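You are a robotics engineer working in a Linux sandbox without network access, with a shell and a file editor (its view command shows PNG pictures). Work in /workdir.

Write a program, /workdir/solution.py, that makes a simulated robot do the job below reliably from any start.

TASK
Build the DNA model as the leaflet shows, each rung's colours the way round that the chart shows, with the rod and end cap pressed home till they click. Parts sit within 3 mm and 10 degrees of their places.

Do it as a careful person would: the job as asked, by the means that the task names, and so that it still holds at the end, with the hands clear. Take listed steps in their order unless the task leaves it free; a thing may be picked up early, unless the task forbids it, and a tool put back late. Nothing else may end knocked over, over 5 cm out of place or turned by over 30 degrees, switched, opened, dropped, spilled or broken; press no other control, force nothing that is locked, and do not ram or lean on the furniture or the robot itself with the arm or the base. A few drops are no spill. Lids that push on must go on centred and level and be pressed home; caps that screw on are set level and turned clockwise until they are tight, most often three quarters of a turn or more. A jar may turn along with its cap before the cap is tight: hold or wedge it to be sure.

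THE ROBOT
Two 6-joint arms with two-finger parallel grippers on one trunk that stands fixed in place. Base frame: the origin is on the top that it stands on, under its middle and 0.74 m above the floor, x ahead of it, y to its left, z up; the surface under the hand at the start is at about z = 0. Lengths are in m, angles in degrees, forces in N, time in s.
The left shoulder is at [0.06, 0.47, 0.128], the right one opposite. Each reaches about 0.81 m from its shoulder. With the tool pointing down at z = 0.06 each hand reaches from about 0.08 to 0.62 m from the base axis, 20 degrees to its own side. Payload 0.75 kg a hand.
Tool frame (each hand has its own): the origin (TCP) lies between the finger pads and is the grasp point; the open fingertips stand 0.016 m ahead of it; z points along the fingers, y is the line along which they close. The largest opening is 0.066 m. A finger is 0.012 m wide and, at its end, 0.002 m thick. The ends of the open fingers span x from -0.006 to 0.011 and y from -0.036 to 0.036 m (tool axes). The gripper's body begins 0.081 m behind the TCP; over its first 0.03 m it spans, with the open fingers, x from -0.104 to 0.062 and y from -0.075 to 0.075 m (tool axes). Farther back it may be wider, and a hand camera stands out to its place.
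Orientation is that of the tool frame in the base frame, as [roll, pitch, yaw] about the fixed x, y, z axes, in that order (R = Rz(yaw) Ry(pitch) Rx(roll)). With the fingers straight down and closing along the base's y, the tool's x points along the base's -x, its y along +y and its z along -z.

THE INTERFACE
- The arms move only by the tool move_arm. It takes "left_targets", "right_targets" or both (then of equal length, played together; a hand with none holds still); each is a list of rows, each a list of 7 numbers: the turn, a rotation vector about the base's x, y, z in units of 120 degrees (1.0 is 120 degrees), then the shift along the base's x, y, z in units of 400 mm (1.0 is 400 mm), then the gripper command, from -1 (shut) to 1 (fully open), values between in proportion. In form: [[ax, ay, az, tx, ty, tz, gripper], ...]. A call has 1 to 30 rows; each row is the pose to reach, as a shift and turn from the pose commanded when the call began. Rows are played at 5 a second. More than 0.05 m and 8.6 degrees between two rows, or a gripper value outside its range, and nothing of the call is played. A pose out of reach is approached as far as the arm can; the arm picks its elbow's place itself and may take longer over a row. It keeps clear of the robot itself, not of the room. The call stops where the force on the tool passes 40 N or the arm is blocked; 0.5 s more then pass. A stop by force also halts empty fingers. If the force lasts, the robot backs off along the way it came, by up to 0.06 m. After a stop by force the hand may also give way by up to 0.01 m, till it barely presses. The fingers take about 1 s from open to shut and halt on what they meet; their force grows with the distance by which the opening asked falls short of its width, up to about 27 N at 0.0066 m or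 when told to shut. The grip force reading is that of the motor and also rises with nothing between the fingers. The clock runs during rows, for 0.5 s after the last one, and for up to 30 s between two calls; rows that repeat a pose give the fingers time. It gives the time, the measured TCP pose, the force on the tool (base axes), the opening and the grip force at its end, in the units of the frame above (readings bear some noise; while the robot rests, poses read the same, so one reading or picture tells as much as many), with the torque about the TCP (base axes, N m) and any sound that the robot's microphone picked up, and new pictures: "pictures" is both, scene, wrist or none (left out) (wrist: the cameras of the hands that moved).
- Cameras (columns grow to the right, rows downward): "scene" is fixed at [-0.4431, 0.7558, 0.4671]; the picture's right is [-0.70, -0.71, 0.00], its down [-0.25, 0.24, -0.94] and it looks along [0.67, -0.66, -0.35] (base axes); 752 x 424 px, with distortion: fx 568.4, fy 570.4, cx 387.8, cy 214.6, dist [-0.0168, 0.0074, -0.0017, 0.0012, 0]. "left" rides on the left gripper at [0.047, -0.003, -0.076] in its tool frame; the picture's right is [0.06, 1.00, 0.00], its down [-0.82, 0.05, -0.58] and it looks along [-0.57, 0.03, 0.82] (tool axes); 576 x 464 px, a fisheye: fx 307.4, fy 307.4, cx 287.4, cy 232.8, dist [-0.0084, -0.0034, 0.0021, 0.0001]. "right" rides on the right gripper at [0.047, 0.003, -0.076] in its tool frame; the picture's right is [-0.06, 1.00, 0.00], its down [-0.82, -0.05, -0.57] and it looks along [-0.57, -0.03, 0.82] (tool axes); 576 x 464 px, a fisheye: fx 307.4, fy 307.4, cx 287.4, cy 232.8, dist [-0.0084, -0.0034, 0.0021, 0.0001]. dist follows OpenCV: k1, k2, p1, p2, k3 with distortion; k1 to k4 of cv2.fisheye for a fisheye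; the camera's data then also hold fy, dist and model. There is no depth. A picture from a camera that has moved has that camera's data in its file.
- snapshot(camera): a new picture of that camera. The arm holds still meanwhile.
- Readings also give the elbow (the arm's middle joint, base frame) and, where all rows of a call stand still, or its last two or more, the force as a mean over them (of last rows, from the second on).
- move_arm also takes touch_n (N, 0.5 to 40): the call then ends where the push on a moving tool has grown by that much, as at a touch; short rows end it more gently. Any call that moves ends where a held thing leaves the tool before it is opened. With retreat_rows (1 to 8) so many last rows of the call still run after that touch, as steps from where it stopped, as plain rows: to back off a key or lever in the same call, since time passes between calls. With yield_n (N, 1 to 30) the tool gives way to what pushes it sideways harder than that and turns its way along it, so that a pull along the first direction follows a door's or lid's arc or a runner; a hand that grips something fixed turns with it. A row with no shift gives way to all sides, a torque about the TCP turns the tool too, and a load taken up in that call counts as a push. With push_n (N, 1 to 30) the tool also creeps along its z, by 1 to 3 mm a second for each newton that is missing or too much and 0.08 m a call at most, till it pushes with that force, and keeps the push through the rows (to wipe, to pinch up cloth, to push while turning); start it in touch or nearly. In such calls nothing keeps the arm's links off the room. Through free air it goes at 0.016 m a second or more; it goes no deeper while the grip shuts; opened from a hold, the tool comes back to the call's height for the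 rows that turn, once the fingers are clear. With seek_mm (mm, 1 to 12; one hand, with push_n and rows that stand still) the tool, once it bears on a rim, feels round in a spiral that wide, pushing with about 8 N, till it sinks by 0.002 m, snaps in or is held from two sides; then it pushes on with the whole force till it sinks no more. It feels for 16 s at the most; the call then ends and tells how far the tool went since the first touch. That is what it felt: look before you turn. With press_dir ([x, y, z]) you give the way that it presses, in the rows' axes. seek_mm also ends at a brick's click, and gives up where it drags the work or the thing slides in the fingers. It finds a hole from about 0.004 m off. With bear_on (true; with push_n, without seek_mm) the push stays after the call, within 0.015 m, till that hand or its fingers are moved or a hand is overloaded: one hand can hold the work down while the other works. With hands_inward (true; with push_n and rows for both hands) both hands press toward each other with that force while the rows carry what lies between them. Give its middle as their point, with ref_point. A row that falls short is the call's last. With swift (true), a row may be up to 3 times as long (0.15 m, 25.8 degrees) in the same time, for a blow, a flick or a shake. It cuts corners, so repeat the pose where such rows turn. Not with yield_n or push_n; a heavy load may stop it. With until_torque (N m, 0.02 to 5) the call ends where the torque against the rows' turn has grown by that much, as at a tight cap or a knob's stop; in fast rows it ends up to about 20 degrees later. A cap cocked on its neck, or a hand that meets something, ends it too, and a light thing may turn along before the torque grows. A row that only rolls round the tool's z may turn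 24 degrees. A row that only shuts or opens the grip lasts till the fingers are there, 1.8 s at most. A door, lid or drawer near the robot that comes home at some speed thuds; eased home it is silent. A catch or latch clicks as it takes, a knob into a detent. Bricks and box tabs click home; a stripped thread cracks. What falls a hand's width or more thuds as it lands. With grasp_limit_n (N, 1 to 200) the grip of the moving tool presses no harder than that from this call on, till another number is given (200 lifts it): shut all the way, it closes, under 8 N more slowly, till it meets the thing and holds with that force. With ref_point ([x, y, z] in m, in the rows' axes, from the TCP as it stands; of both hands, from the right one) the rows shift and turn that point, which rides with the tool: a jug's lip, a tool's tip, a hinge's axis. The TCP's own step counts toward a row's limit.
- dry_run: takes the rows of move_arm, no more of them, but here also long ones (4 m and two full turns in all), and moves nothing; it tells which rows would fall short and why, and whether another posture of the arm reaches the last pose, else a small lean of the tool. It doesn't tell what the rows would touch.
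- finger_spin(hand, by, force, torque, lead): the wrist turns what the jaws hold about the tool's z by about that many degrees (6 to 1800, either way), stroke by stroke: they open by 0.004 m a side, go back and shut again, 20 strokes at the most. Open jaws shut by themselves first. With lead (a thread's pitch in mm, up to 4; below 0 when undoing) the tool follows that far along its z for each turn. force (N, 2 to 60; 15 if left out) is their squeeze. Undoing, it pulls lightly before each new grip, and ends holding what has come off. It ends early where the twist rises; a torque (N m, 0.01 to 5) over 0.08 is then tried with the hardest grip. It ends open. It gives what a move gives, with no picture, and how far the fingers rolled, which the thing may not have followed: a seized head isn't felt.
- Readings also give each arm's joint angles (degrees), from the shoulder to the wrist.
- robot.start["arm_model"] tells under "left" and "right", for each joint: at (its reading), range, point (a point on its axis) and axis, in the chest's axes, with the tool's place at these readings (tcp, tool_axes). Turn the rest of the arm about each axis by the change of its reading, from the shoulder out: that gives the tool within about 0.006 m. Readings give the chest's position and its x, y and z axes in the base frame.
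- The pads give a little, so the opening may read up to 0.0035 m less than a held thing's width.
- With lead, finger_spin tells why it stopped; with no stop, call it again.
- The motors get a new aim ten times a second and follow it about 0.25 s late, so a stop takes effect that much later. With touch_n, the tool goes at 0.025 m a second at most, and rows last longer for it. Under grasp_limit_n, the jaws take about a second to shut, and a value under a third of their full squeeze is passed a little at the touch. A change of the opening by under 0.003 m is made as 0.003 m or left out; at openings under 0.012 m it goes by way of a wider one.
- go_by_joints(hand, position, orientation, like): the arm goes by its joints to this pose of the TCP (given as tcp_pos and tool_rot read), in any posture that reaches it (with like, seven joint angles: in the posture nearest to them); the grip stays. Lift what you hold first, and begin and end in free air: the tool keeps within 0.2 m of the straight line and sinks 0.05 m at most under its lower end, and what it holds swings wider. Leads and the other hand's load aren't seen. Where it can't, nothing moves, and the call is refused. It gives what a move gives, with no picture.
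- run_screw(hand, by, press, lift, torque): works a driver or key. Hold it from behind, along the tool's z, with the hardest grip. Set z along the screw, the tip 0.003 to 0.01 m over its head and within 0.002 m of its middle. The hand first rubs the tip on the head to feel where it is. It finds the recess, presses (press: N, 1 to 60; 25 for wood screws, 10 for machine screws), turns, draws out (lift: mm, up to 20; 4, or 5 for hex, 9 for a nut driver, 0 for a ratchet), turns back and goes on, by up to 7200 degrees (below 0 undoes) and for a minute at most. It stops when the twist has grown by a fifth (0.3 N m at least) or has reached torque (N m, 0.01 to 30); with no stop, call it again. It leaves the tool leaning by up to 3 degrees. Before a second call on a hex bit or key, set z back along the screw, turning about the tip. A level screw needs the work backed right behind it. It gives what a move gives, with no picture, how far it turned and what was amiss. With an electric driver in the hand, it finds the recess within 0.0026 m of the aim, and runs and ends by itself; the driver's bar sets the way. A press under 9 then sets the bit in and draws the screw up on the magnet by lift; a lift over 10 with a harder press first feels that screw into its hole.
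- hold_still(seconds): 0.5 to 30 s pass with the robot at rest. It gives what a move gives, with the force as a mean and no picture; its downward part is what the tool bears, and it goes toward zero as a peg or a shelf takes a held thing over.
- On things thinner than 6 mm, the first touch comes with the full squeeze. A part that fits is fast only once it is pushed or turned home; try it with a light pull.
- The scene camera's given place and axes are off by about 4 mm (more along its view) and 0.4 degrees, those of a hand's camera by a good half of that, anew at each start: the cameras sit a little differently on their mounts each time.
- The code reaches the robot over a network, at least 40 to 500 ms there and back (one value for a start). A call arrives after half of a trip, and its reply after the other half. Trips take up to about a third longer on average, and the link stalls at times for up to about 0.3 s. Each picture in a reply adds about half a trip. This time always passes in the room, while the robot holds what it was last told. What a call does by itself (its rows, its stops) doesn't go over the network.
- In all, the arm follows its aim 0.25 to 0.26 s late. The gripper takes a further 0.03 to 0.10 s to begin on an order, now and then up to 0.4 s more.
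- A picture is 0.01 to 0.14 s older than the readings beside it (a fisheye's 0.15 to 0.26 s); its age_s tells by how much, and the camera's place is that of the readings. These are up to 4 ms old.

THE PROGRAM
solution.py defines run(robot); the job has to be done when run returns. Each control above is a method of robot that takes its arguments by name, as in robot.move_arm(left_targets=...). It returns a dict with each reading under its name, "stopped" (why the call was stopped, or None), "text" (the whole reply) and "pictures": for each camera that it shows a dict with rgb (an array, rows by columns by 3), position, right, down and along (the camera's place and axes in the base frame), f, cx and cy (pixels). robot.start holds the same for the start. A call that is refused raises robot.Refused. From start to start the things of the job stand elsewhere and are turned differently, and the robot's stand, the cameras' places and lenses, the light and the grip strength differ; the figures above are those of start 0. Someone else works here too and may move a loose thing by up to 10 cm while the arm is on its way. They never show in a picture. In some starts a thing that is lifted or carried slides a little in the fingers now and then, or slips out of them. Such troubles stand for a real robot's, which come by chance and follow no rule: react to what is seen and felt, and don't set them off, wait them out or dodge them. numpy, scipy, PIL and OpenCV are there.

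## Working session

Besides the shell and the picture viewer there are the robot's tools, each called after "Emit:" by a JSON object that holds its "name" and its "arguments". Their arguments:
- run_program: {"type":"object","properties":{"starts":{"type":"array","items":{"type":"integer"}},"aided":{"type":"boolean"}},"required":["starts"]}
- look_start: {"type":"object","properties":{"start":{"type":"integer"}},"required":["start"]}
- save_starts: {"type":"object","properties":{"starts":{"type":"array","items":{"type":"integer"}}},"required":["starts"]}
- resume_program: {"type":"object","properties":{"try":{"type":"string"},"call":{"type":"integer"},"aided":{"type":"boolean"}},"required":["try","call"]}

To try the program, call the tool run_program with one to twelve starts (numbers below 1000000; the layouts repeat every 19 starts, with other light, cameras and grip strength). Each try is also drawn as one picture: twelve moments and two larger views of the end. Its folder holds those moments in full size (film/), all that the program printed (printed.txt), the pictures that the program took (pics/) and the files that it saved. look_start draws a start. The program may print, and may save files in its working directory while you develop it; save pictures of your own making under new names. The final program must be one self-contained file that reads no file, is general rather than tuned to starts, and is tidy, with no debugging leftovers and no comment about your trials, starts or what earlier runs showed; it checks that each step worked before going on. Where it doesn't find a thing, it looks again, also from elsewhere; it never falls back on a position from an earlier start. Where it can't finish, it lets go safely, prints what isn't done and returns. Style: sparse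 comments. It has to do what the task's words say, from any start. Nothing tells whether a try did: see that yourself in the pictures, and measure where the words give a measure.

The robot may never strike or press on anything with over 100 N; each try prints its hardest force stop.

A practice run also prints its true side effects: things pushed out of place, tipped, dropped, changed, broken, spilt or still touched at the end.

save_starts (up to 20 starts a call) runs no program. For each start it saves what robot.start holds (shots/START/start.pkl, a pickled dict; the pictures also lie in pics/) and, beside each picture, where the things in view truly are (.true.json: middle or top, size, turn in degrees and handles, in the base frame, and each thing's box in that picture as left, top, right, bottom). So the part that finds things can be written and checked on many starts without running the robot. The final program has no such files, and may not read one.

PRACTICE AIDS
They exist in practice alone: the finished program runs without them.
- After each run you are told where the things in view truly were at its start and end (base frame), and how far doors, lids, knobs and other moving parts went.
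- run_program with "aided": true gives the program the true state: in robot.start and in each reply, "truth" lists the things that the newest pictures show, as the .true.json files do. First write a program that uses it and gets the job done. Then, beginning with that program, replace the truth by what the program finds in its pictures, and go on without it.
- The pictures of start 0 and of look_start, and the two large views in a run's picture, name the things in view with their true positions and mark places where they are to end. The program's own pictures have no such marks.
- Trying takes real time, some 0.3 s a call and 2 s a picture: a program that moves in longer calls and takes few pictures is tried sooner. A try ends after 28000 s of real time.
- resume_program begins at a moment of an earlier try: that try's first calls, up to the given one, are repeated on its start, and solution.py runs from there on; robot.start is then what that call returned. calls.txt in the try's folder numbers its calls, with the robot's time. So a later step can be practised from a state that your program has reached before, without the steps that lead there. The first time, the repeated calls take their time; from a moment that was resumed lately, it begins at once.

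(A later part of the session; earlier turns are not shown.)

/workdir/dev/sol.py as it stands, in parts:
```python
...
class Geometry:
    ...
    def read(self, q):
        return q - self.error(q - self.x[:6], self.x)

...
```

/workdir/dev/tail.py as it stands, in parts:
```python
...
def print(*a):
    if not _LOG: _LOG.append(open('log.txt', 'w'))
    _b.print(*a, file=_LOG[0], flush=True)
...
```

```bash
cd /workdir/runs/033_start23; grep -v "SINK\|THERE\| fit " log.txt | cut -c1-230 | grep -v "^TRUE" | head -150; grep "^END" log.txt; grep "^TRUE" log.txt | tail -3
```

```text
   glide left 109 [-0.3  2.1  1.2] 0.2 [ 2.4 -4.2  2.4] [ 0.22 -0.63  0.33 -0.12  0.08  0.17]
   glide right 77 [-1.1  0.5 -1. ] 0.0 [1.6 2.8 2.4] [ 0.23 -0.5   0.33  0.    0.02  0.2 ]
wall -0.5960000000000001
locate foot 1.04
  ways [0.4, 0.7544642857142857, 0.9694656488549618]
locate holder 0.8
  ways [0.4, 0.7605442176870748, 0.7136690647482015]
calibration 100 0.2536963082154132
STEP 0 plate after call 50 t 106
  plan plate ends 15 merit 13
  move plate right (0, 112, (22, 0, 24)) [ 0.386 -0.343  0.026] [0.378 0.042 0.011] True
   moved red [ 0.287 -0.199 -0.   ] False
   glide right 43 [ 1.  -0.9  0.7] 0.3 [ 1.4 -0.9  1.7] [ 0.21  0.47  0.27  0.06 -0.07 -0.09]
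   glide right 7 [0.2 0.2 0.7] 0.02 [0.7 0.1 1.2] [ 0.21  0.46  0.15  0.11 -0.03 -0.04]
   glide right 4 [ 0.2 -0.1  0.4] 0.26 [ 0.6 -0.6  1.1] [ 0.21  0.47  0.13  0.13 -0.08 -0.2 ]
   glide right 4 [0.  0.2 1.4] 0.24 [ 0.5 -0.8  1.8] [ 0.19  0.39  0.11  0.13 -0.06 -0.2 ]
   opening 0.0019 [-0.2 -0.4  1.1  0.2 -0.1  0. ]
   glide right 45 [1.8 0.8 0.1] 0.14 [ 0.  -0.8 -2.8] [ 0.15 -0.34 -0.33 -0.1   0.08  0.14]
   glide right 220 [-1.5  0.5  0.8] 0.43 [-2.8 -1.3 -4.1] [ 0.27  0.04 -0.22 -0.13  0.01  0.2 ]
   HOLD plate True [0.7 0.1 2.3 0.  1.  0. ]
   glide right 48 [-3.9 -0.4 -3.5] 0.82 [ 5.2  6.5 -0.2] [ 0.27 -0.82  0.33 -0.02  0.03  0.04]
   glide right 7 [ 1.  -1.1  1. ] 0.23 [1.  0.2 1.6] [ 0.19  0.8   0.33 -0.06  0.05  0.18]
   glide right 8 [ 1.3 -0.3  1.6] 0.33 [-0.8 -0.6  0.9] [-0.27  0.82  0.33  0.13 -0.1  -0.2 ]
   glide right 4 [-0.3 -0.5  0.2] 0.21 [0.6 1.  1.4] [-0.27  0.8   0.33  0.13 -0.1  -0.2 ]
   glide right 3 [-0.1  1.2  2.7] 0.16 [0.6 1.7 1.1] [-0.13  0.85  0.07  0.    0.1  -0.02]
   glide right 7 [-0.3  1.1 -0.7] 0.15 [-0.5  0.4  1. ] [ 0.39  1.08  0.09 -0.25 -0.08  0.25]
   glide right 7 [-1.1  0.4 -3.7] 0.51 [ 1.3 -0.4  8.5] [ 0.36  1.38  0.07 -0.11  0.16 -0.08]
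   glide right 60 [-1.6 -0.2 -3.1] 0.27 [ 3.   5.3 -1. ] [-0.22 -0.8   0.33 -0.13  0.01  0.02]
   CHECK plate [ 2.7 -1.3  1.2  3.9 19.  -0.3] False
   glide right 56 [-0.5  1.5  0.5] 0.48 [-0.3  0.6  2.2] [-0.21  0.78  0.33  0.13 -0.1  -0.2 ]
   glide right 8 [-0.3  2.7  3.2] 0.52 [-3.1 -4.   0.5] [ 0.27  0.73 -0.33 -0.06 -0.1   0.05]
   glide right 6 [ 0.7 -0.5 -0.1] 0.16 [-3.6 -4.6  0.7] [ 0.24  0.8  -0.33 -0.13 -0.04  0.2 ]
   glide right 4 [ 0.9 -0.   0.4] 0.18 [-2.8 -4.2  0.9] [ 0.19  0.8  -0.33 -0.13  0.03  0.2 ]
   opening 0.01 [-0.3 -1.8  0.4  0.2 -0.1  0.2]
   glide right 61 [-0.3 -4.  -3. ] 1.0 [ 2.8  4.1 -1.7] [-0.27 -0.72  0.33 -0.    0.1   0.04]
  TROUBLE plate the grip missed
locate foot 0.95
  ways [0.4, 0.7831125827814569, 0.8956228956228957]
locate holder 0.98
  ways [0.4, 0.8, 0.8038095238095239]
  SEARCH [('cap', 0.33, 0.5), ('red', 0.15, 0.28), ('red', 0.2, -0.33), ('red', 0.29, -0.2), ('red', 0.39, 0.3), ('red', 0.4, 0.39), ('red', 0.43, 0.24), ('spacer', 0.2, 0.39), ('yellow', 0.22, 0.01), ('yellow', 0.32, -0.47), ('ye
   CHECK plate [ 2.  -2.8 -0.3  1.2 11.2 -0.1] False
   glide right 49 [-0.9 -0.8 -0.4] 0.24 [0.1 0.9 1.9] [-0.22  0.62  0.33 -0.   -0.1  -0.05]
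   glide right 7 [-0.4  1.4  2.9] 0.38 [-2.3 -2.   1.2] [ 0.27  0.74 -0.33 -0.13 -0.08  0.2 ]
   glide right 4 [0.4 0.3 1.4] 0.38 [-3.6 -4.1  0.9] [ 0.25  0.78 -0.33 -0.06 -0.1   0.2 ]
   glide right 3 [ 1.3 -0.4  1.4] 0.1 [-3.  -4.2 -0.1] [ 0.09  0.8  -0.33  0.13 -0.03  0.12]
   opening 0.01 [ 0.9 -3.3  0.2  0.4 -0.2  0.5]
   glide right 61 [ 0.1 -3.2 -2.5] 0.74 [ 3.2  4.5 -1.4] [-0.27 -0.78  0.33  0.13  0.1  -0.2 ]
  TROUBLE plate the grip missed
   glide right 80 [-0.3  2.8  3.3] 0.22 [-0.7 -0.4 -2.1] [-0.08 -0.68 -0.33 -0.13  0.1   0.2 ]
locate foot 0.95
  ways [0.4, 0.7859477124183006, 0.9574829931972789]
locate holder 0.92
  ways [0.4, 0.8439716312056738, 0.8279883381924198]
  SEARCH [('cap', 0.33, 0.5), ('red', 0.15, 0.28), ('red', 0.2, -0.33), ('red', 0.29, -0.2), ('red', 0.39, 0.3), ('red', 0.4, 0.39), ('red', 0.43, 0.24), ('spacer', 0.2, 0.39), ('yellow', 0.22, 0.01), ('yellow', 0.32, -0.47), ('ye
   CHECK plate [ 2.  -2.1 -0.6  3.3 12.5  0.3] False
   glide right 45 [-2.8 -0.8 -1.3] 0.17 [0.  1.  1.7] [-0.17  0.53  0.33  0.13 -0.1  -0.2 ]
   glide right 8 [-0.2  1.7  2.7] 0.24 [0.5 1.1 1.4] [ 0.27  0.77  0.19 -0.13 -0.04  0.12]
   glide right 5 [1.5 1.9 2.8] 0.35 [-3.3 -4.5  1.3] [ 0.23  0.82 -0.33 -0.02  0.03  0.14]
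   glide right 5 [ 0.4 -0.7  0.1] 0.22 [-3.8 -4.7  1.5] [ 0.21  0.78 -0.24  0.07 -0.01 -0.15]
   opening 0.01 [-0.  -2.3 -0.  -0.   0.  -0.2]
   glide right 61 [-1.  -2.  -4.2] 0.67 [ 3.6  4.3 -1.3] [-0.27 -0.73  0.33 -0.04 -0.03  0.2 ]
  TROUBLE plate the grip missed
locate foot 0.92
  ways [0.4, 0.7623762376237624, 0.9062003179650239]
locate holder 0.94
  ways [0.4, 0.8835877862595419, 0.8645038167938931]
  SEARCH [('cap', 0.33, 0.5), ('red', 0.15, 0.28), ('red', 0.2, -0.33), ('red', 0.29, -0.2), ('red', 0.39, 0.3), ('red', 0.4, 0.39), ('red', 0.43, 0.24), ('spacer', 0.2, 0.39), ('yellow', 0.22, 0.01), ('yellow', 0.32, -0.47), ('ye
   CHECK plate [ 1.  -2.2 -0.2  2.4  0.3 -0. ] False
STEP 1 rod after call 174 t 343
  plan rod ends 15 merit 20
  move rod right (0, 44, (0, 0, 42)) [ 0.447 -0.305  0.008] [0.422 0.037 0.011] True
   glide right 46 [ 0.1 -0.5  0.8] 0.43 [0.5 0.7 1. ] [-0.27  0.69  0.31 -0.1  -0.04  0.2 ]
   glide right 7 [ 0.3 -1.2 -0.1] 0.26 [0.  2.  1.1] [-0.27  0.7   0.33 -0.06 -0.1   0.15]
   glide right 6 [-0.4  0.2  0.2] 0.19 [0.5 1.4 1.5] [-0.25  0.66  0.33 -0.13 -0.1   0.19]
   glide right 4 [-0.   0.5  0.1] 0.13 [0.3 1.1 1.6] [-0.25  0.63  0.33 -0.13 -0.1   0.2 ]
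   opening 0.0085 [-0.1 -0.2  1.3 -0.  -0.2 -0.1]
   glide right 45 [0.2 0.7 1.3] 0.22 [-0.5 -0.1 -3.2] [-0.08 -0.71 -0.33  0.13  0.1  -0.2 ]
   HOLD rod True [-0.1  0.2  1.3 -0.1  0.4 -0.1]
   glide right 49 [-0.8  2.7  0.1] 0.35 [-3.6 -7.6 -1.2] [-0.22  0.89 -0.33  0.13  0.09 -0.2 ]
   glide right 11 [-1.1 -1.  -2. ] 0.1 [1.1 1.  1.5] [ 0.27  0.83  0.33 -0.13 -0.1   0.2 ]
   glide right 11 [-0.8 -0.3 -0.3] 0.45 [1.  1.1 1.8] [ 0.27  0.9   0.18 -0.06  0.1   0.14]
   glide right 9 [-0.1 -0.8  1.3] 0.17 [0.7 1.3 2.1] [ 0.27  0.81  0.33 -0.13 -0.08  0.2 ]
   glide right 4 [ 0.1 -0.3  1.3] 0.19 [1.2 2.2 1.3] [ 0.27  0.8   0.33 -0.13 -0.04  0.2 ]
   glide right 2 [-0.5  0.1  2.3] 0.38 [ 0.  -0.7  0.9] [ 0.27  0.76  0.33 -0.13 -0.1   0.2 ]
   glide right 7 [-0.  -1.1 -6.9] 1.05 [0.2 1.6 8.1] [ 0.    1.25  0.56  0.78 -0.56  0.24]
   stir 1.5 [0.  1.1 6.9]
   glide right 13 [ 1.1 -1.  -4.1] 0.58 [-1.6  0.3  5.1] [-0.53  1.2   0.32  0.41 -0.35 -0.22]
   press 3 [-0.3  0.  -0.1] [-0.2 -0.3  0.1] [-0.3 -3.3  5.2] lead [-0.11  1.3   0.47  0.98 -0.02 -0.2 ] tq [-0.   1.8  1.1  0.4  0.   0. ] False
   press 6 [-0.4 -0.1 -0.2] [-0.2 -0.3 -0.1] [-0.6 -0.5  9.6] lead [-0.22  1.65  0.78  1.73 -0.23 -0.43] tq [-0.   3.6  2.1  0.8  0.   0. ] False
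   REPLY 196 {'heard': 'snap'}
   press 9 [-0.   0.  -1.2] [ 0.1  0.  -0. ] [ 3.1  4.3 13.6] lead [-0.17  2.08  0.9   2.12  0.05 -0.62] tq [-0.   5.5  3.2  1.2  0.1  0. ] True
   glide right 60 [ 0.5 -1.2 -1.8] 0.54 [ 3.7  7.  -1.7] [ 0.19 -0.86  0.33  0.13  0.08  0.02]
   CHECK rod [-0.1 -0.2  0.   0.3 -0.4  0. ] True
STEP 2 spacer after call 200 t 388
  plan spacer ends 15 merit 15
  move spacer left (120, 48, (0, 0, 12.5)) [0.204 0.392 0.   ] [0.422 0.035 0.029] True
   glide right 60 [0.2 2.6 0.8] 0.65 [-0.1 -1.2 -2.8] [ 0.24 -0.81 -0.33  0.06 -0.09 -0.2 ]
   MARKS spacer [np.float64(0.75)]
   teeth -20 0.79 0.05
  plan spacer ends 15 merit 14
  move spacer left (132, 48, (0, 0, 12.5)) [ 0.204  0.393 -0.   ] [0.422 0.035 0.029] True
   MARKS spacer [np.float64(0.6875)]
   teeth 0 0.82 0.03
   glide left 44 [ 0.8 -1.   1.6] 0.62 [ 0.1 -0.7  2.1] [ 0.27  0.32  0.3   0.07 -0.09 -0.15]
   glide left 5 [-0.6 -0.3 -0.7] 0.39 [ 1.3 -3.3 -2.6] [ 0.14 -0.45  0.33  0.13 -0.1  -0.2 ]
   glide left 6 [ 0.3 -1.4  1.7] 0.43 [ 1.5 -1.   1.9] [ 0.06  0.38  0.26  0.06 -0.   -0.2 ]
   glide left 2 [ 0.7 -0.2  0.3] 0.17 [ 2.1 -2.5 -1.9] [ 0.27 -0.49  0.27  0.06 -0.06 -0.2 ]
   opening 0.0268 [ 0.1 -0.5 -0.1 -0.1 -0.4 -0. ]
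   glide left 40 [-0.3  0.7  0.4] 0.53 [-1.1 -0.6 -3.1] [ 0.16 -0.43 -0.33 -0.08  0.1   0.2 ]
   top [-1.5  -0.75] 0.61 0.34 48
   HOLD spacer True [ 1.7 -0.1 -3.1 -0.  -1.3 -0. ]
   glide left 47 [-1.   0.1 -2.9] 0.46 [ 3.6 -7.5  3. ] [ 0.27 -0.81  0.33 -0.13 -0.1   0.18]
   glide left 5 [-0.5  0.4  0.7] 0.23 [ 4.3 -7.9  4.1] [ 0.25 -0.81  0.33 -0.13 -0.1  -0.2 ]
   glide left 8 [ 0.1  0.6 -0.8] 0.14 [ 4.5 -7.7  2.6] [ 0.26 -0.81  0.33  0.13 -0.1  -0.2 ]
   glide left 6 [ 0.4 -0.  -0. ] 0.24 [ 3.6 -7.9  2.9] [ 0.22 -0.77  0.31  0.13 -0.09 -0.2 ]
   glide left 4 [-0.5 -1.  -0. ] 0.39 [ 3.3 -8.1  3.4] [ 0.15 -0.67  0.07  0.07  0.09 -0.02]
   glide left 13 [-0.2 -1.3 -4.5] 0.77 [ 3.6 -8.   4.2] [ 0.1  -0.15 -0.08 -0.04  0.36  0.04]
   glide left 31 [ 1.1 -0.2  2.7] 0.45 [-3.4  6.1 -3.6] [ 0.16  0.8  -0.33 -0.1   0.1   0.2 ]
   top [-1.5  -0.75] 0.61 0.35 49
   HOLD spacer True [ 1.1 -0.  -1.4 -0.  -2.1 -0. ]
   glide left 51 [-1.3 -1.6 -1.8] 0.65 [ 3.7 -7.7  3.7] [ 0.22 -0.69  0.2  -0.13  0.01  0.2 ]
   glide left 4 [-0.   0.2  2. ] 0.61 [-2.4  5.4 -1.7] [-0.27  0.66  0.33 -0.06 -0.1   0.02]
   glide left 7 [ 0.2  0.6 -1.9] 0.54 [ 4.9 -7.3  2.7] [-0.26 -0.7   0.27  0.13  0.06 -0.2 ]
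   glide left 7 [-0.3 -0.1 -2.4] 0.37 [ 3.4 -4.3  1.7] [-0.26 -0.73  0.33  0.09 -0.1  -0.16]
   glide left 6 [-0.3  0.3  0.6] 0.3 [ 4.2 -6.9  2.3] [-0.24 -0.81  0.33  0.01 -0.1  -0.2 ]
   glide left 12 [-0.2  0.4  1.4] 0.31 [ 4.2 -7.3  2.2] [-0.21 -1.11  0.61  0.08 -0.38 -0.04]
   glide left 52 [ 0.6  0.4 -0.6] 0.29 [ 3.5 -5.4  1.1] [-0.15 -0.74  0.27  0.12 -0.02 -0.11]
   glide left 52 [-0.1  0.5  2.2] 0.15 [ 0.  -0.5  2.9] [ 0.27  0.73  0.27  0.04 -0.02 -0.12]
   glide left 49 [-0.6 -0.1  1.2] 0.25 [-1.2 -0.5  3. ] [ 0.24  0.71  0.33  0.12 -0.1  -0.2 ]
   glide left 50 [-0.4  0.2  1.4] 0.44 [-0.2 -0.4  0.3] [ 0.16  0.69  0.33  0.13 -0.1  -0.2 ]
   glide left 9 [-0.4 -0.2 -1.8] 0.42 [-1.8  0.4  5.8] [ 0.17  1.08  0.07 -0.38  0.07  0.23]
   glide left 60 [ 0.  -0.5  0.6] 0.43 [ 3.4 -4.2 -0.9] [-0.26 -0.74  0.15 -0.13  0.1   0.2 ]
   teeth 0 0.28 0.08
   CHECK spacer [ 0.   0.2 -0.7  0.9  0.7  0. ] False
STEP 3 red after call 238 t 462
  plan red ends 15 merit 17
  move red right (176, 48, (0, 0, 12.5)) [ 0.287 -0.199 -0.   ] [0.423 0.035 0.047] True
   glide left 100 [ 2.9 -0.3  1.4] 0.63 [ 0.7 -0.4 -2.7] [-0.08 -0.66 -0.33 -0.    0.1   0.07]
   glide left 18 [ 0.2 -0.9 -2.9] 0.55 [ 2.5 -0.5  3.4] [-0.27 -0.38  0.33  0.13 -0.1  -0.19]
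   MARKS red [np.float64(0.875), np.float64(0.875)]
   glide right 45 [2.2 0.3 1.4] 0.68 [-2.5 -2.   0.5] [ 0.22  0.5  -0.33  0.13 -0.1  -0.2 ]
   glide right 7 [-0.9  0.2 -0.5] 0.34 [-2.2 -1.4  2.8] [ 0.27  0.53 -0.3   0.13 -0.1  -0.09]
   glide right 6 [0.6 0.5 0.3] 0.28 [-3.4 -2.6  1.3] [ 0.27  0.54 -0.33  0.13 -0.1  -0.11]
   glide right 4 [-0.6 -0.1 -0.2] 0.25 [-2.5 -2.4  0.4] [ 0.27  0.53 -0.27  0.13 -0.1  -0.2 ]
   opening 0.0268 [ 0.7  1.9  0.6 -0.2  0.1  0.4]
   glide right 160 [-0.  -0.2  1.6] 0.34 [ 0.  -1.6 -2.6] [-0.01 -0.45 -0.33 -0.11  0.1   0.2 ]
   top [ 0.5  -2.75] 0.51 0.24 41
   HOLD red True [-0.1  0.3 -0.7 -0.4  0.   0.3]
   glide right 44 [-1.2 -1.5  0.6] 0.4 [-6.7 -6.6 -4.6] [ 0.23  0.73 -0.22 -0.01  0.1   0.18]
END foot [0.421, 0.037] -100 | bla:z30,a325,t0,d0 red:z46,a1,t0,d1 red:z62,a218,t0,d0 yel:z78,a76,t0,d0 yel:z94,a293,t0,d0 yel:z109,a330,t0,d0 cen:z12,a105,t0,d0 red:z125,a187,t0,d0 yel:z141,a222,t0,d0 red:z157,a79,t0,d0 red:z173,a116,t0,d0 yel:z189,a154,t0,d0 yel:z205,a11,t0,d0 red:z221,a48,t0,d1 end:z243,a358,t0,d0
TRUE foot [0.421, 0.037] -100 | bla:z30,a325,t0,d0 red:z46,a1,t0,d1 red:z62,a218,t0,d0 yel:z78,a76,t0,d0 yel:z94,a293,t0,d0 yel:z109,a330,t0,d0 cen:z12,a105,t0,d0 red:z125,a187,t0,d0 yel:z141,a222,t0,d1 red:z157,a78,t0,d0 red:z173,a114,t0,d0 yel:z189,a149,t0,d0 yel:z205,a4,t0,d0
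TRUE foot [0.421, 0.037] -100 | nam:z11,a180,t8,d48 bla:z30,a325,t0,d0 red:z46,a1,t0,d1 red:z62,a218,t0,d0 yel:z78,a76,t0,d0 yel:z94,a293,t0,d0 yel:z109,a330,t0,d0 cen:z12,a105,t0,d0 red:z125,a187,t0,d0 yel:z141,a222,t0,d0 red:z157,a79,t0,d0 red:z173,a116,t0,d0 yel:z189,a154,t0,d0 yel:z205,a11,t0,d0 red:z221,a48,t0,d1
TRUE foot [0.421, 0.037] -100 | bla:z30,a325,t0,d0 red:z46,a1,t0,d1 red:z62,a218,t0,d0 yel:z78,a76,t0,d0 yel:z94,a293,t0,d0 yel:z109,a330,t0,d0 cen:z12,a105,t0,d0 red:z125,a187,t0,d0 yel:z141,a222,t0,d0 red:z157,a79,t0,d0 red:z173,a116,t0,d0 yel:z189,a154,t0,d0 yel:z205,a11,t0,d0 red:z221,a48,t0,d1 end:z243,a358,t0,d0
```

```bash
cd /workdir; cat src/b_parts.py src/f_arm.py
```

```text
# ---------------------------------------------------------------- the parts

# The chart, lowest rung first: its kind, and where its red or yellow end points on the foot.
CHART = [('red', 0), ('red', 216), ('yellow', 72), ('yellow', 288), ('yellow', 324), ('red', 180),
         ('yellow', 216), ('red', 72), ('red', 108), ('yellow', 144), ('yellow', 0), ('red', 36)]
PAIRS = {'red': 'green', 'yellow': 'blue'}
LOOSE = dict(red=6, yellow=6, spacer=1, cap=1)

# Colours relative to the table's.
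TINT = dict(red=(.88, .24, .25), green=(.22, .58, .33), blue=(.22, .36, .95), yellow=(1.08, .87, .15),
            hub=(.62, .64, .78), hole=(.1, .1, .12), white=(1.1, 1.1, 1.2), dark=(.26, .27, .32),
            foot=(.32, .46, .63), orange=(1.1, .5, .18), steel=(.75, .77, .9), wood=(.85, .62, .42),
            slab=(.6, .43, .28), brass=(.9, .72, .3), card=(1.1, 1.1, 1.25), shade=(.17, .18, .21), bore=(.33, .12, .04))


def solids(*items):
    """Boxes (two corners), upright cylinders (radius, bottom, top) and balls (centre, radius), given in mm."""
    return [(form, np.array(size) * MM, tint) for form, size, tint in items]


def rung_shape(kind):
    shape = solids(('cylinder', (14, 0, 16), 'hub'), ('cylinder', (5.3, -.01, 16.01), 'hole'))
    for s, tint in ((1, kind), (-1, PAIRS[kind])):
        lo, hi = sorted((s * 11, s * 44))
        shape += solids(('box', (lo, -8.8, 1, hi, 8.8, 13.3), tint), ('ball', (s * 50, 0, 8, 8), 'white'),
                        ('ball', (s * 47.55, s * 15.5, 16, 6.9), 'dark'))
    return shape


SHAPES = dict(
    red=rung_shape('red'), yellow=rung_shape('yellow'),
    foot=solids(('box', (-75.3, -55.3, 0, 75.3, 55.3, 8), 'foot'), ('cylinder', (30, 8, 17.6), 'foot'),
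                ('cylinder', (14, 17.6, 28), 'foot'), ('cylinder', (4.5, 12, 28.01), 'hole'),
                ('box', (-39, -51.7, 8, 39, -41.5, 19.3), 'foot'), ('box', (-36, -48.8, 19.3, 36, -44.3, 19.31), 'hole')),
    spacer=solids(('cylinder', (5.3, -.01, 16.01), 'hole'), ('cylinder', (14, 0, 16), 'dark')),
    cap=solids(('cylinder', (5, -.01, 12), 'bore'), ('cylinder', (11.9, 0, 18), 'orange'),
               ('cylinder', (11, 18, 20.3), 'orange'), ('cylinder', (8.8, 20.3, 21.9), 'orange')),
    holder=solids(('box', (-75, -30, 0, 75, 30, 5), 'slab'), ('box', (-70, -25, 5, 70, 25, 26.3), 'wood'),
                  ('box', (-65, -4, 26.3, 9, 4, 34), 'wood')),
    plate=solids(('box', (-35, -1.5, 0, 35, 1.5, 34), 'card')),
    rod=solids(('cylinder', (3.9, 1, 18), 'brass'), ('cylinder', (5, 18, 243), 'steel')))
TEETH = solids(*[('box', (s * 10 - h, -h, 16, s * 10 + h, h, top), tint) for s in (1, -1)
                 for h, top, tint in ((2.7, 18.2, 'shade'), (1.4, 20, 'dark'))])
TEETH_TURN, GROOVE = 126 * DEG, solids(('box', (-13.8, -2.5, 16, 13.8, 2.5, 16.02), 'shade'))
ROUND, CLICKING = ('spacer', 'cap', 'rod'), ('rod', 'cap')
IN_HOLDER = dict(plate=shift(-28 * MM, 0, 26 * MM), rod=shift(45 * MM, 0, 8 * MM))
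ON_FOOT = dict(plate=shift(0, -46.5 * MM, 11 * MM), rod=shift(z=12 * MM), spacer=turn(-36 * DEG) @ shift(z=30 * MM),
               cap=shift(z=243 * MM))
FIRST_RUNG, RISE, ROD_TOP = 46 * MM, 16 * MM, 255 * MM

# The ways a loose part can rest. A rung that is let go while it leans on one end settles upright.
MIDDLE, UPRIGHT = np.array([0, 0, 9 * MM]), np.eye(4)
LYING, OVERTURNED = (shift(z=13 * MM) @ pose(R) @ shift(*-MIDDLE) for R in (ry(np.pi / 2), rx(np.pi)))
LEANING = [shift(s * .05, 0, .008) @ pose(ry(s * 50 * DEG)) @ shift(-s * .05, 0, -.008) for s in (1, -1)]


class Thing:
    """A thing and its pose. Of a fallen one only the place is known, and perhaps which way its top was laid."""

    def __init__(self, kind, T):
        self.kind, self.T, self.shape = kind, T, SHAPES[kind]
        self.fallen, self.laid = False, np.zeros(3)

    @property
    def p(self):
        return self.T[:3, 3]

    @property
    def middle(self):
        return move(self.T, MIDDLE)

    @property
    def askew(self):
        return tilt(self.T) > 3 * DEG or self.p[2] > 4 * MM

    def move_to(self, T):
        """Takes a new pose, in which a round part keeps its spin to the nearest 15 degrees."""
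        spin = round(yaw(inv(T) @ self.T) / (15 * DEG)) * 15 * DEG
        self.T = T @ turn(spin) if self.kind in ROUND else T

    def marks(self):
        """Rings of points within a loose part, each with its colour."""
        ends = [(self.kind, 28), (PAIRS[self.kind], -28)] if self.kind in PAIRS else [(self.shape[-1][2], 0)]
        return [(tint, move(self.T, (x * MM, 0, 2 * MM) + MIDDLE) + 6 * MM * CIRCLE) for tint, x in ends]

    def overlaps(self, other):
        """Whether both claim the same patch of colour."""
        return other.kind == self.kind and any(norm(P[0] - Q[0]) < 16 * MM for (_, P), (_, Q) in zip(self.marks(), other.marks()))


def hit(form, size, eye, rays, up):
    """Distance along each ray to a solid, and how much the face that it meets is lit from above."""
    with np.errstate(all='ignore'):
        if form == 'ball':
            w = eye - size[:3]
            b = rays @ w
            near = -b - np.sqrt(b * b - w @ w + size[3] ** 2)
            return np.where(near > 0, near, np.inf), np.full(len(rays), .6)
        facing = -np.sign(rays) * up
        if form == 'box':
            a, b = (size[:3] - eye) / rays, (size[3:] - eye) / rays
            enter = np.minimum(a, b)
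            near, far, lit = enter.max(1), np.maximum(a, b).min(1), facing[range(len(rays)), enter.argmax(1)]
        else:
            A, B = (rays[:, :2] ** 2).sum(1), rays[:, :2] @ eye[:2]
            root = np.sqrt(B * B - A * (eye[:2] @ eye[:2] - size[0] ** 2))
            a, b = (size[1] - eye[2]) / rays[:, 2], (size[2] - eye[2]) / rays[:, 2]
            near = np.maximum((-B - root) / A, np.minimum(a, b))
            far = np.minimum((-B + root) / A, np.maximum(a, b))
            lit = np.where(near == np.minimum(a, b), facing[:, 2], (eye + near[:, None] * rays)[:, :2] @ up[:2] / size[0])
        return np.where((near <= far) & (near > 0), near, np.inf), np.maximum(lit, 0)


def cast(things, eye, rays):
    """Depth and expected colour along rays from one point."""
    depth, colour = np.full(len(rays), np.inf), np.ones((len(rays), 3))
    for thing in things:
        w = thing.p - eye
        some = np.flatnonzero(w @ w - (rays @ w) ** 2 < (.25 if thing.kind == 'rod' else .1) ** 2)
        if not len(some):
            continue
        own_eye, own_rays = -w @ thing.T[:3, :3], rays[some] @ thing.T[:3, :3]
        for form, size, tint in thing.shape:
            t, lit = hit(form, size, own_eye, own_rays, thing.T[2, :3])
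            front = t < depth[some]
            depth[some[front]] = t[front]
            colour[some[front]] = np.array(TINT[tint]) * (1 if thing.kind == 'cap' else .6 + .4 * lit[front, None])
    return depth, colour


def outline(shape, eye):
    """Points on the edges of a shape as seen from the eye, with their directions."""
    points, ways = [], []
    X, Y, Z = np.eye(3)

    def line(a, b, upright=False):
        length = norm(b - a) / MM
        n = int(np.clip(length / 2.5, 3, 90 if upright else 36)) if length > 1 else 0
        points.append(a + (b - a) * ((np.arange(n) + 1) / (n + 1))[:, None])
        ways.append(np.tile(unit(b - a), (n, 1)))

    def ring(centre, u, v, radius, n):
        a = np.arange(n)[:, None] * 2 * np.pi / n
        points.append(centre + radius * (u * np.cos(a) + v * np.sin(a)))
        ways.append(v * np.cos(a) - u * np.sin(a))

    for form, size, tint in shape:
        if tint == 'white':
            continue
        if form == 'ball':
            w = eye - size[:3]
            k, u = size[3] ** 2 / (w @ w), unit(np.cross(w, (.1, .2, 1)))
            ring(size[:3] + k * w, u, unit(np.cross(w, u)), size[3] * np.sqrt(1 - k), 20)
        elif form == 'cylinder':
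            for z in size[1:]:
                ring(z * Z, X, Y, size[0], 20 if size[0] < 8 * MM else 36)
            for s in (1, -1):
                a = np.arctan2(eye[1], eye[0]) + s * np.arccos(min(1, size[0] / norm(eye[:2])))
                p = size[0] * (X * np.cos(a) + Y * np.sin(a))
                line(p + size[1] * Z, p + size[2] * Z, True)
        else:
            corners = size.reshape(2, 3)
            for i, j, k in np.ndindex(3, 2, 2):
                a = corners[np.roll((0, j, k), i), range(3)]
                if tint != 'hole' or a[2] == size[5]:
                    line(a, a + np.eye(3)[i] * (size[i + 3] - size[i]))
    return np.vstack(points), np.vstack(ways)


# ---------------------------------------------------------------- the arms

OPEN = 66 * MM
STIFFNESS = np.array([110, 240, 240, 50, 50, 20])


def slack(side, q):
    """How far friction lets each joint trail its command."""
    return np.array([.27, .2 + .085 * abs(gravity(side, q)[1]), .33, .13, .1, .2]) * DEG


def borne(side, q):
    """The commanded pose that holds the joints at q against their own weight."""
    return fk(side, q - np.array([0, .17, .17, .45, .45, 0]) * DEG * gravity(side, q))


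def span(a, b):
    """Roughly how far the hand goes between two postures."""
    return norm((a - b) * (.5, .5, .4, .15, .2, .1))


def steps(side, a, b, length, angle):
    """Joint angles from a to b, no step longer than given."""
    poses = [fk(side, q) for q in np.linspace(a, b, 7)]
    far, turned = np.max([apart(A, B) for A, B in zip(poses, poses[1:])], 0) * 6
    count = max(far / length, turned / angle, np.abs(b - a).max() / angle / 1.3)
    return list(np.linspace(a, b, int(count) + 2)[1:])


class Arm:
    """Moves one arm in true coordinates, leading each joint by what its friction holds back."""

    def __init__(self, robot, side):
        self.robot, self.side = robot, side
        mount = inv(self.tool_reading(robot.start)) @ picture_pose(robot.start['pictures'][side])
        self.geometry = Geometry(side, mount)
        self.lead, self.width, self.clicked = np.zeros(6), OPEN, False
        self.held = self.hold = self.pinch = None
        self.shunned, self.wall = [], -1
        self.note(robot.start)

    def tool_reading(self, reply):
        R = Rotation.from_euler('xyz', reply[self.side + '_tool_rot'], degrees=True).as_matrix()
        return pose(R, reply[self.side + '_tcp_pos'])

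    def note(self, reply):
        self.reading, self.opening = ik(self.side, self.tool_reading(reply)), reply[self.side + '_grip_width']
        self.clicked |= any(sound in str(reply.get('heard')) for sound in ('snap', 'click'))
        self.force = reply[self.side + '_wrist_force'] #dbg
        if self.held:
            self.held.T = self.T @ self.hold

    @property
    def q(self):
        return self.geometry.true(self.reading)

    @property
    def T(self):
        return fk(self.side, self.q)

    def clearance(self, q):
        """How much nearer the hand may come to the arm's base, or the upper arm to the wall."""
        crank = shoulder(self.side) + rz(q[0]) @ ry(q[1]) @ (UPPER_ARM * (0, 0, 1))
        return min(from_base(q), crank[1] - self.wall - 50 * MM)

    def leeway(self, q):
        """The room that is left in the joints, as an angle."""
        reading = q - self.geometry.x[:6]
        return min(np.minimum(reading - Q_LOW, Q_HIGH - reading).min(), 8 * self.clearance(q))

    def command(self, aims, rest=1):
        """Plays joint aims. The lead that is left is kept whole, as the hand may bear on something."""
        last, path = self.reading + self.lead, []
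        for aim in aims:
            path += steps(self.side, path[-1] if path else last, aim, 48 * MM, 8.3 * DEG)
        path += path[-1:] * rest
        while path:
            rows, base = [], borne(self.side, last)
            for last in path[:30]:
                C = borne(self.side, last)
                rows.append([*untwist(C @ inv(base))[3:] / (120 * DEG), *(C - base)[:3, 3] / .4, self.width / OPEN * 2 - 1])
            path = path[30:]
            try:
                reply = self.robot.move_arm(**{self.side + '_targets': np.array(rows).tolist()})
            except self.robot.Refused as error:
                raise Trouble(error) from error
            self.note(reply)
            self.lead = last - self.reading
            short = any('out of reach' in key for key in reply) and span(last, self.reading) > 12 * MM
            if reply['stopped'] or short:
                print(reply['text']) #dbg
                self.lead = np.zeros(6)
                raise Trouble(reply['stopped'] or 'a pose is out of reach')

    def play(self, qs, rest=1, free=True):
        lead, last, aims, before = self.lead, self.reading, [], self.reading
        for q in map(self.geometry.read, qs):
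            going, most = np.abs(q - last) > .08 * DEG, slack(self.side, q)
            lead, last = np.where(going, np.sign(q - last) * most, np.clip(lead, -most, most)), np.where(going, q, last)
            aims.append(q + lead)
        self.command(aims, rest)
        if free:
            moved = (self.reading - before) * np.sign(lead) > .25 * DEG
            self.lead = np.clip(np.where(moved, .6 * lead + .4 * self.lead, self.lead), -most, most)

    def swing(self, q, pace=40 * MM):
        self.play(steps(self.side, self.q, q, pace, 3.3 * pace))

    def glide(self, T, pace=15 * MM, free=True):
        """Moves the tool along a straight line. Gives what is left of the way."""
        start = self.T
        far, turned = apart(start, T)
        count = int(max(far / pace, turned / (3.3 * pace))) + 1
        self.play([ik(self.side, between(start, T, (k + 1) / count)) for k in range(count)], free=free)
        print('   glide', self.side, round(far / MM), ((T - self.T)[:3, 3] / MM).round(1), round(apart(T, self.T)[1] / DEG, 2), np.round(self.force, 1), (self.lead / DEG).round(2)) #dbg
        return (T - self.T)[:3, 3]

    def creep(self, T, way, stages=(11, 7, 3.5, 0)):
        """Comes to a pose in short steps along one way, so that the joints keep turning the same way round.
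        Tells whether the way was free."""
        rests = (self.glide(shift(*-way * left * MM) @ T) @ way for left in stages)
        return all(rest < 6.5 * MM or k == 0 for k, rest in enumerate(rests))

    def press(self, point, limit, give):
        """Pushes straight down with a point of the tool, ever harder, till a click or till it has sunk too far."""
        start, trim = self.T, np.zeros(6)
        for force in np.arange(3, limit + 1, 3):
            sunk = move(start, point)[2] - move(self.T, point)[2]
            if sunk > give:
                break
            q = ik(self.side, shift(z=-sunk) @ start)
            places, axes, T = chain(self.side, q)
            torque = -force * np.cross(axes, move(T, point) - places)[:, 2]
            trim += .7 * (q - self.q)
            friction = np.clip(2 * torque, -1, 1) * slack(self.side, q)
            self.command([self.geometry.read(q) + trim + friction + torque / STIFFNESS])
            print('   press', force, ((move(self.T, point) - move(start, point)) / MM).round(1), (untwist(self.T @ inv(start))[3:] / DEG).round(1), np.round(self.force, 1), 'lead', (self.lead / DEG).round(2), 'tq', torque.round(1), self.clicked) #dbg
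            if self.clicked:
                break
        self.command([self.reading])

    def grip(self, width):
        self.width = width
        self.command([self.reading + self.lead], rest=2)

    def take(self, thing):
        self.held, self.hold = thing, inv(self.T) @ thing.T

    def let_go(self):
        self.held = None
        self.grip(self.pinch.gape)

    def look(self):
        view = View(self.robot.snapshot(camera=self.side)['pictures'][self.side], self.geometry, self.opening)
        self.lead, self.reading = self.lead + self.reading - view.q, view.q
        if self.held:
            self.held.T = self.T @ self.hold
        return view
```

```bash
cd /workdir/runs/033_start23; grep  "^TRUE\|CHECK\|STEP\|TROUBLE\|HOLD\| move " log.txt | cut -c1-260 | sed 's/foot \[0.421, 0.037\] -100//; s/,t0,d[01]//g; s/z[0-9]*,//g' | tail -n +18
```

```text
   HOLD rod True [-0.1  0.2  1.3 -0.1  0.4 -0.1]
   CHECK rod [-0.1 -0.2  0.   0.3 -0.4  0. ] True
TRUE  | nam:a180,t8,d48 cen:a105
STEP 2 spacer after call 200 t 388
  move spacer left (120, 48, (0, 0, 12.5)) [0.204 0.392 0.   ] [0.422 0.035 0.029] True
  move spacer left (132, 48, (0, 0, 12.5)) [ 0.204  0.393 -0.   ] [0.422 0.035 0.029] True
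   HOLD spacer True [ 1.7 -0.1 -3.1 -0.  -1.3 -0. ]
   HOLD spacer True [ 1.1 -0.  -1.4 -0.  -2.1 -0. ]
   CHECK spacer [ 0.   0.2 -0.7  0.9  0.7  0. ] False
TRUE  | nam:a180,t8,d48 bla:a323 cen:a105
STEP 3 red after call 238 t 462
  move red right (176, 48, (0, 0, 12.5)) [ 0.287 -0.199 -0.   ] [0.423 0.035 0.047] True
   HOLD red True [-0.1  0.3 -0.7 -0.4  0.   0.3]
   CHECK red [-0.2  0.6 -1.4 -0.6  0.6 -0. ] False
TRUE  | nam:a180,t8,d48 bla:a325 red:a0 cen:a105
STEP 4 red after call 265 t 518
  move red left (176, 48, (0, 0, 12.5)) [0.396 0.388 0.   ] [0.422 0.034 0.062] True
   HOLD red True [ 2.3  0.3  0.6 -0.5  0.7 -0.1]
   HOLD red True [ 2.3  0.3  0.7 -0.7  0.9 -0.2]
   CHECK red [ 0.2  0.4  0.1 -0.3  0.3  0. ] False
TRUE  | nam:a180,t8,d48 bla:a325 red:a0 red:a216 cen:a105
STEP 5 yellow after call 300 t 592
  move yellow left (4, 48, (0, 0, 12.5)) [0.222 0.013 0.   ] [0.423 0.035 0.079] True
   HOLD yellow True [ 1.   0.2 -0.2 -0.2  0.6 -0.2]
   CHECK yellow [-0.1 -0.2  0.2 -0.4 -0.9  0.4] False
TRUE  | nam:a180,t8,d48 bla:a325 red:a0 red:a216 yel:a73 cen:a105
STEP 6 yellow after call 326 t 644
  move yellow left (169, 48, (0, 0, 12.5)) [0.434 0.166 0.   ] [0.423 0.034 0.094] True
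   HOLD yellow True [ 1.6  0.4  2.2 -0.6  1.  -0.4]
   CHECK yellow [-0.1 -0.3 -0.6 -0.3  1.1 -0.1] False
TRUE  | nam:a180,t8,d48 bla:a325 red:a0 red:a216 yel:a73 yel:a288 cen:a105
STEP 7 yellow after call 350 t 686
  move yellow right (169, 48, (0, 0, 12.5)) [ 0.437 -0.119  0.   ] [0.423 0.034 0.11 ] True
   HOLD yellow True [ 1.3  0.3 -0.5 -0.2  0.8  0.2]
   CHECK yellow [ 0.1  0.2  0.2 -0.2  0.2  0. ] False
TRUE  | nam:a180,t8,d48 bla:a325 red:a0 red:a216 yel:a73 yel:a288 yel:a324 cen:a105
STEP 8 red after call 374 t 738
  move red right (-4, 48, (0, 0, 12.5)) [ 0.201 -0.329  0.   ] [0.423 0.033 0.125] True
   HOLD red True [ 0.6  0.2  2.  -0.2  1.2  0.1]
   CHECK red [-0.8  0.   0.6 -0.6 -0.1 -0.2] False
TRUE  | nam:a180,t8,d48 bla:a325 red:a0 red:a216 yel:a73 yel:a288 yel:a324 cen:a105 red:a180
STEP 9 yellow after call 399 t 789
  move yellow right (176, 90, (0, 0, 12.5)) [ 0.465 -0.21   0.   ] [ 0.276 -0.128  0.   ] False
  move yellow left (176, 48, (0, 0, 12.5)) [ 0.276 -0.127  0.   ] [0.423 0.034 0.14 ] True
   HOLD yellow True [ 1.4  0.2  0.8 -0.2  1.  -0.9]
   HOLD yellow True [ 1.5  0.2  0.7 -0.4  1.  -1. ]
   HOLD yellow True [ 1.4  0.2  0.8 -0.4  1.1 -1.1]
   HOLD yellow True [ 1.5  0.2  0.8 -0.4  1.3 -1.1]
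  TROUBLE yellow the model is not where it was
TRUE  | nam:a180,t8,d48 bla:a325 red:a1 red:a218 yel:a76 yel:a293 yel:a330 cen:a105 red:a188 yel:a225
  TROUBLE yellow the model is not where it was
TRUE  | nam:a180,t8,d48 bla:a325 red:a1 red:a218 yel:a76 yel:a293 yel:a330 cen:a105 red:a188 yel:a225
   CHECK yellow [ 0.3  0.5  0.3  0.7 -0.1  3.7] False
TRUE  | nam:a180,t8,d48 bla:a325 red:a1 red:a218 yel:a76 yel:a293 yel:a330 cen:a105 red:a188 yel:a225
STEP 10 red after call 523 t 1018
  move red left (4, 48, (0, 0, 12.5)) [0.426 0.237 0.   ] [0.423 0.034 0.159] True
   HOLD red True [ 1.4  0.2  1.9 -0.4 -0.1 -0.7]
   CHECK red [-0.8 -0.4  0.8  0.7  0.  -1. ] False
TRUE  | nam:a180,t8,d48 bla:a325 red:a1 red:a218 yel:a76 yel:a293 yel:a330 cen:a105 red:a187 yel:a222 red:a77
STEP 11 red after call 547 t 1067
  move red left (-11, 48, (0, 0, 12.5)) [0.148 0.284 0.   ] [0.422 0.034 0.174] True
   HOLD red True [ 0.8  0.3  0.6 -0.3  1.3 -0.3]
   HOLD red True [ 0.9  0.3  0.4 -0.5  1.4 -0.2]
   CHECK red [-0.1 -0.1 -0.4  0.7 -0.3  0.3] False
TRUE  | nam:a180,t8,d48 bla:a325 red:a1 red:a218 yel:a76 yel:a293 yel:a330 cen:a105 red:a187 yel:a222 red:a78 red:a115,t0,d
STEP 12 yellow after call 581 t 1126
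  move yellow left (-11, 75, (0, 0, 12.5)) [0.423 0.493 0.   ] [0.276 0.192 0.   ] False
  move yellow right (-11, 48, (0, 0, 12.5)) [0.276 0.192 0.   ] [0.422 0.034 0.19 ] True
   HOLD yellow True [-0.3  0.3 -0.6 -0.5  0.1 -0.3]
   HOLD yellow True [-0.3  0.3 -0.6 -0.6 -0.  -0.3]
   CHECK yellow [ 0.  -0.1  0.1 -0.5 -0.6  0.4] False
TRUE  | nam:a180,t8,d48 bla:a325 red:a1 red:a218 yel:a76 yel:a293 yel:a330 cen:a105 red:a187 yel:a222 red:a78 red:a115,t0,d
STEP 13 yellow after call 636 t 1230
  move yellow right (169, 48, (0, 0, 12.5)) [ 0.324 -0.47   0.   ] [0.423 0.033 0.204] True
   HOLD yellow True [ 0.4  0.3 -0.9 -0.3 -0.2 -0.2]
   CHECK yellow [ 0.5 -0.3  0.4 -1.2 -0.3 -1.5] False
TRUE  | bla:a325 red:a1 red:a218 yel:a76 yel:a293 yel:a330 cen:a105 red:a187 yel:a222 red:a78 red:a114 yel:a149,t0,d
STEP 14 red after call 658 t 1274
  move red left (176, 60, (0, 0, 12.5)) [0.39  0.303 0.   ] [0.404 0.288 0.   ] False
  move red left (-11, 48, (0, 0, 12.5)) [0.404 0.288 0.   ] [0.423 0.033 0.22 ] True
   HOLD red True [-0.9  0.3  2.9 -0.3  0.7 -0.3]
   HOLD red True [-1.   0.3  3.3 -0.5  1.2 -0.3]
   HOLD red True [-1.   0.4  3.4 -0.9  1.5 -0.6]
   HOLD red True [-0.9  0.4  3.2 -0.9  1.5 -0.6]
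   CHECK red [ 0.   0.2 -0.2  0.7 -0.6  2.4] False
TRUE  | nam:a180,t8,d48 bla:a325 red:a1 red:a218 yel:a76 yel:a293 yel:a330 cen:a105 red:a187 yel:a222 red:a79 red:a116,t0,d
STEP 15 cap after call 723 t 1390
  move cap left (0, 55, (0, 0, 15)) [0.329 0.504 0.   ] [0.421 0.033 0.243] True
   HOLD cap True [-0.4  0.4  2.8 -0.1 -0.  -0. ]
   HOLD cap True [ 0.2  0.2  1.7 -0.1 -0.1 -0. ]
   CHECK cap [-0.1 -0.2  0.1  0.1  0.1 -0. ] True
TRUE  | bla:a325 red:a1 red:a218 yel:a76 yel:a293 yel:a330 cen:a105 red:a187 yel:a222 red:a79 red:a116 yel:a154,t0,d
STEP 16 done after call 758 t 1460
```

```bash
cd /workdir/runs; for r in 026* 027* 032* 033*; do echo -n "$r "; grep "^END" $r/log.txt | python3 -c "
import sys,re
l=sys.stdin.read()
want=[0,216,72,288,324,180,216,72,108,144,0,36]
it=re.findall(r'(\w+):z(\d+),a(\d+),t(\d+),d(\d+)',l)
r=[int(a) for n,z,a,t,d in it if n in('red','yel')]
print([ (a-w+180)%360-180 for a,w in zip(r,want)], [(n,a,t,d) for n,z,a,t,d in it if n in('nam','bla')])
"; grep "^TRUE" $r/log.txt | grep -o "nam:[^ ]*" | tail -1;  done
```

```text
026_start20 [-1, 0, 0, 0, 0, 0, 0, 0, -1, 0, -1, -1] [('nam', '180', '0', '46'), ('bla', '324', '0', '0')]
nam:z11,a180,t0,d46
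026_start21 [1, 1, 1, 1, 1, 1, 1, 0, -1, -2, -3, -3] [('nam', '180', '3', '45'), ('bla', '145', '0', '0')]
nam:z11,a180,t3,d45
026_start24 [1, 1, 0, 0, 0, 1, 0, 0, 1, 1, 1, 1] [('nam', '0', '0', '46'), ('bla', '324', '0', '1')]
nam:z11,a0,t0,d46
026_start25 [1, 1, 0, 1, 1, 1, 0, 0, 0, 0, 0, 0] [('nam', '180', '0', '47'), ('bla', '324', '0', '0')]
nam:z11,a180,t0,d47
026_start26 [-2, -1, -1, -1, -1, -1, -1, -2, -2, -2, -2, -3] [('nam', '180', '0', '45'), ('bla', '142', '0', '1')]
nam:z11,a180,t0,d45
026_start30 [1, 0, 0, 0, 0, -1, -2, -3, -4, -2, -2, -2] [('nam', '180', '0', '45'), ('bla', '325', '0', '0')]
nam:z11,a180,t0,d45
026_start31 [0, 0, -1, 0, 0, 0, 0, 0, 0, 0, 0, 0] [('nam', '0', '0', '46'), ('bla', '145', '0', '1')]
nam:z11,a0,t0,d46
026_start32 [1, 1, 1, 1, 1, 1, 1, 1, 0, 0, 0, 0] [('bla', '145', '0', '1')]
nam:z11,a0,t0,d47
027_start19 [0, 0, 0, 0, 0, 1, 1, 1, 0, 0, 0, 0] [('nam', '180', '0', '47'), ('bla', '145', '0', '0')]
nam:z11,a180,t0,d47
027_start22 [0, -1, -1, -1, -1, -1, 0, 0, 0, -1, -1, 0] [('nam', '0', '0', '46')]
nam:z11,a0,t0,d46
027_start23 [] []
027_start27 [-1, -2, -3, -3, -3, -3, -2, -3, -4, -4, -3, -3] [('nam', '0', '8', '45'), ('bla', '143', '0', '0')]
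nam:z11,a0,t8,d45
027_start28 [0, 0, 0, 0, 0, 0, 0, 0, -1, 0, 0, 0] []
nam:z11,a180,t8,d44
027_start29 [-1, -1, -1, -1, -1, -1, -1, -1, -1, 0, 1, 2] [('nam', '0', '0', '46'), ('bla', '144', '0', '0')]
nam:z11,a0,t0,d46
027_start33 [-1, 0, 0, 0, 0, 0, 0, 0, 0, 0, 0, 0] [('nam', '0', '3', '45'), ('bla', '143', '0', '0')]
nam:z11,a0,t3,d45
027_start34 [0, 0, 0, 1, 0, 1, 0, -1, -1, 0, -1, -2] [('nam', '0', '0', '46'), ('bla', '323', '0', '1')]
nam:z11,a0,t0,d46
027_start35 [0, 0, 2, 2, 2, 1, 1, 2, 3, 3, 3, 2] [('nam', '0', '0', '46'), ('bla', '324', '0', '0')]
nam:z11,a0,t0,d46
027_start36 [-1, 0, -1, 0, 0, -1, 0, 0, 0, 0, 0, -1] [('nam', '0', '0', '47')]
nam:z11,a0,t0,d47
027_start37 [-1, -1, 0, 0, 0, 0, 0, 0, 0, 0, 0, 0] [('nam', '179', '0', '47'), ('bla', '142', '0', '0')]
nam:z11,a179,t0,d47
032_start0 [0, -1, -1, -1, -1, -1, -1, 0, 0, -1, 0, 0] [('nam', '180', '0', '46'), ('bla', '144', '0', '0')]
nam:z11,a180,t0,d46
033_start17 [-2, -1, 0, -1, 0, 0, 0, 0, -1, -1, -2, -2] [('nam', '0', '0', '46'), ('bla', '143', '0', '0')]
nam:z11,a0,t0,d46
033_start23 [1, 2, 4, 5, 6, 7, 6, 7, 8, 10, 11, 12] [('bla', '325', '0', '0')]
nam:z11,a180,t8,d48
033_start36 [-2, -2, -3, -4, -4, -4, -4, -3, -3, -3, -4, -3] [('nam', '0', '0', '46')]
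nam:z11,a0,t0,d46
033_start4 [1, 2, 3, 5, 6, 7, 5, 5, 5, 6, 6, 5] [('nam', '180', '0', '45'), ('bla', '324', '0', '0')]
nam:z11,a180,t0,d45
```

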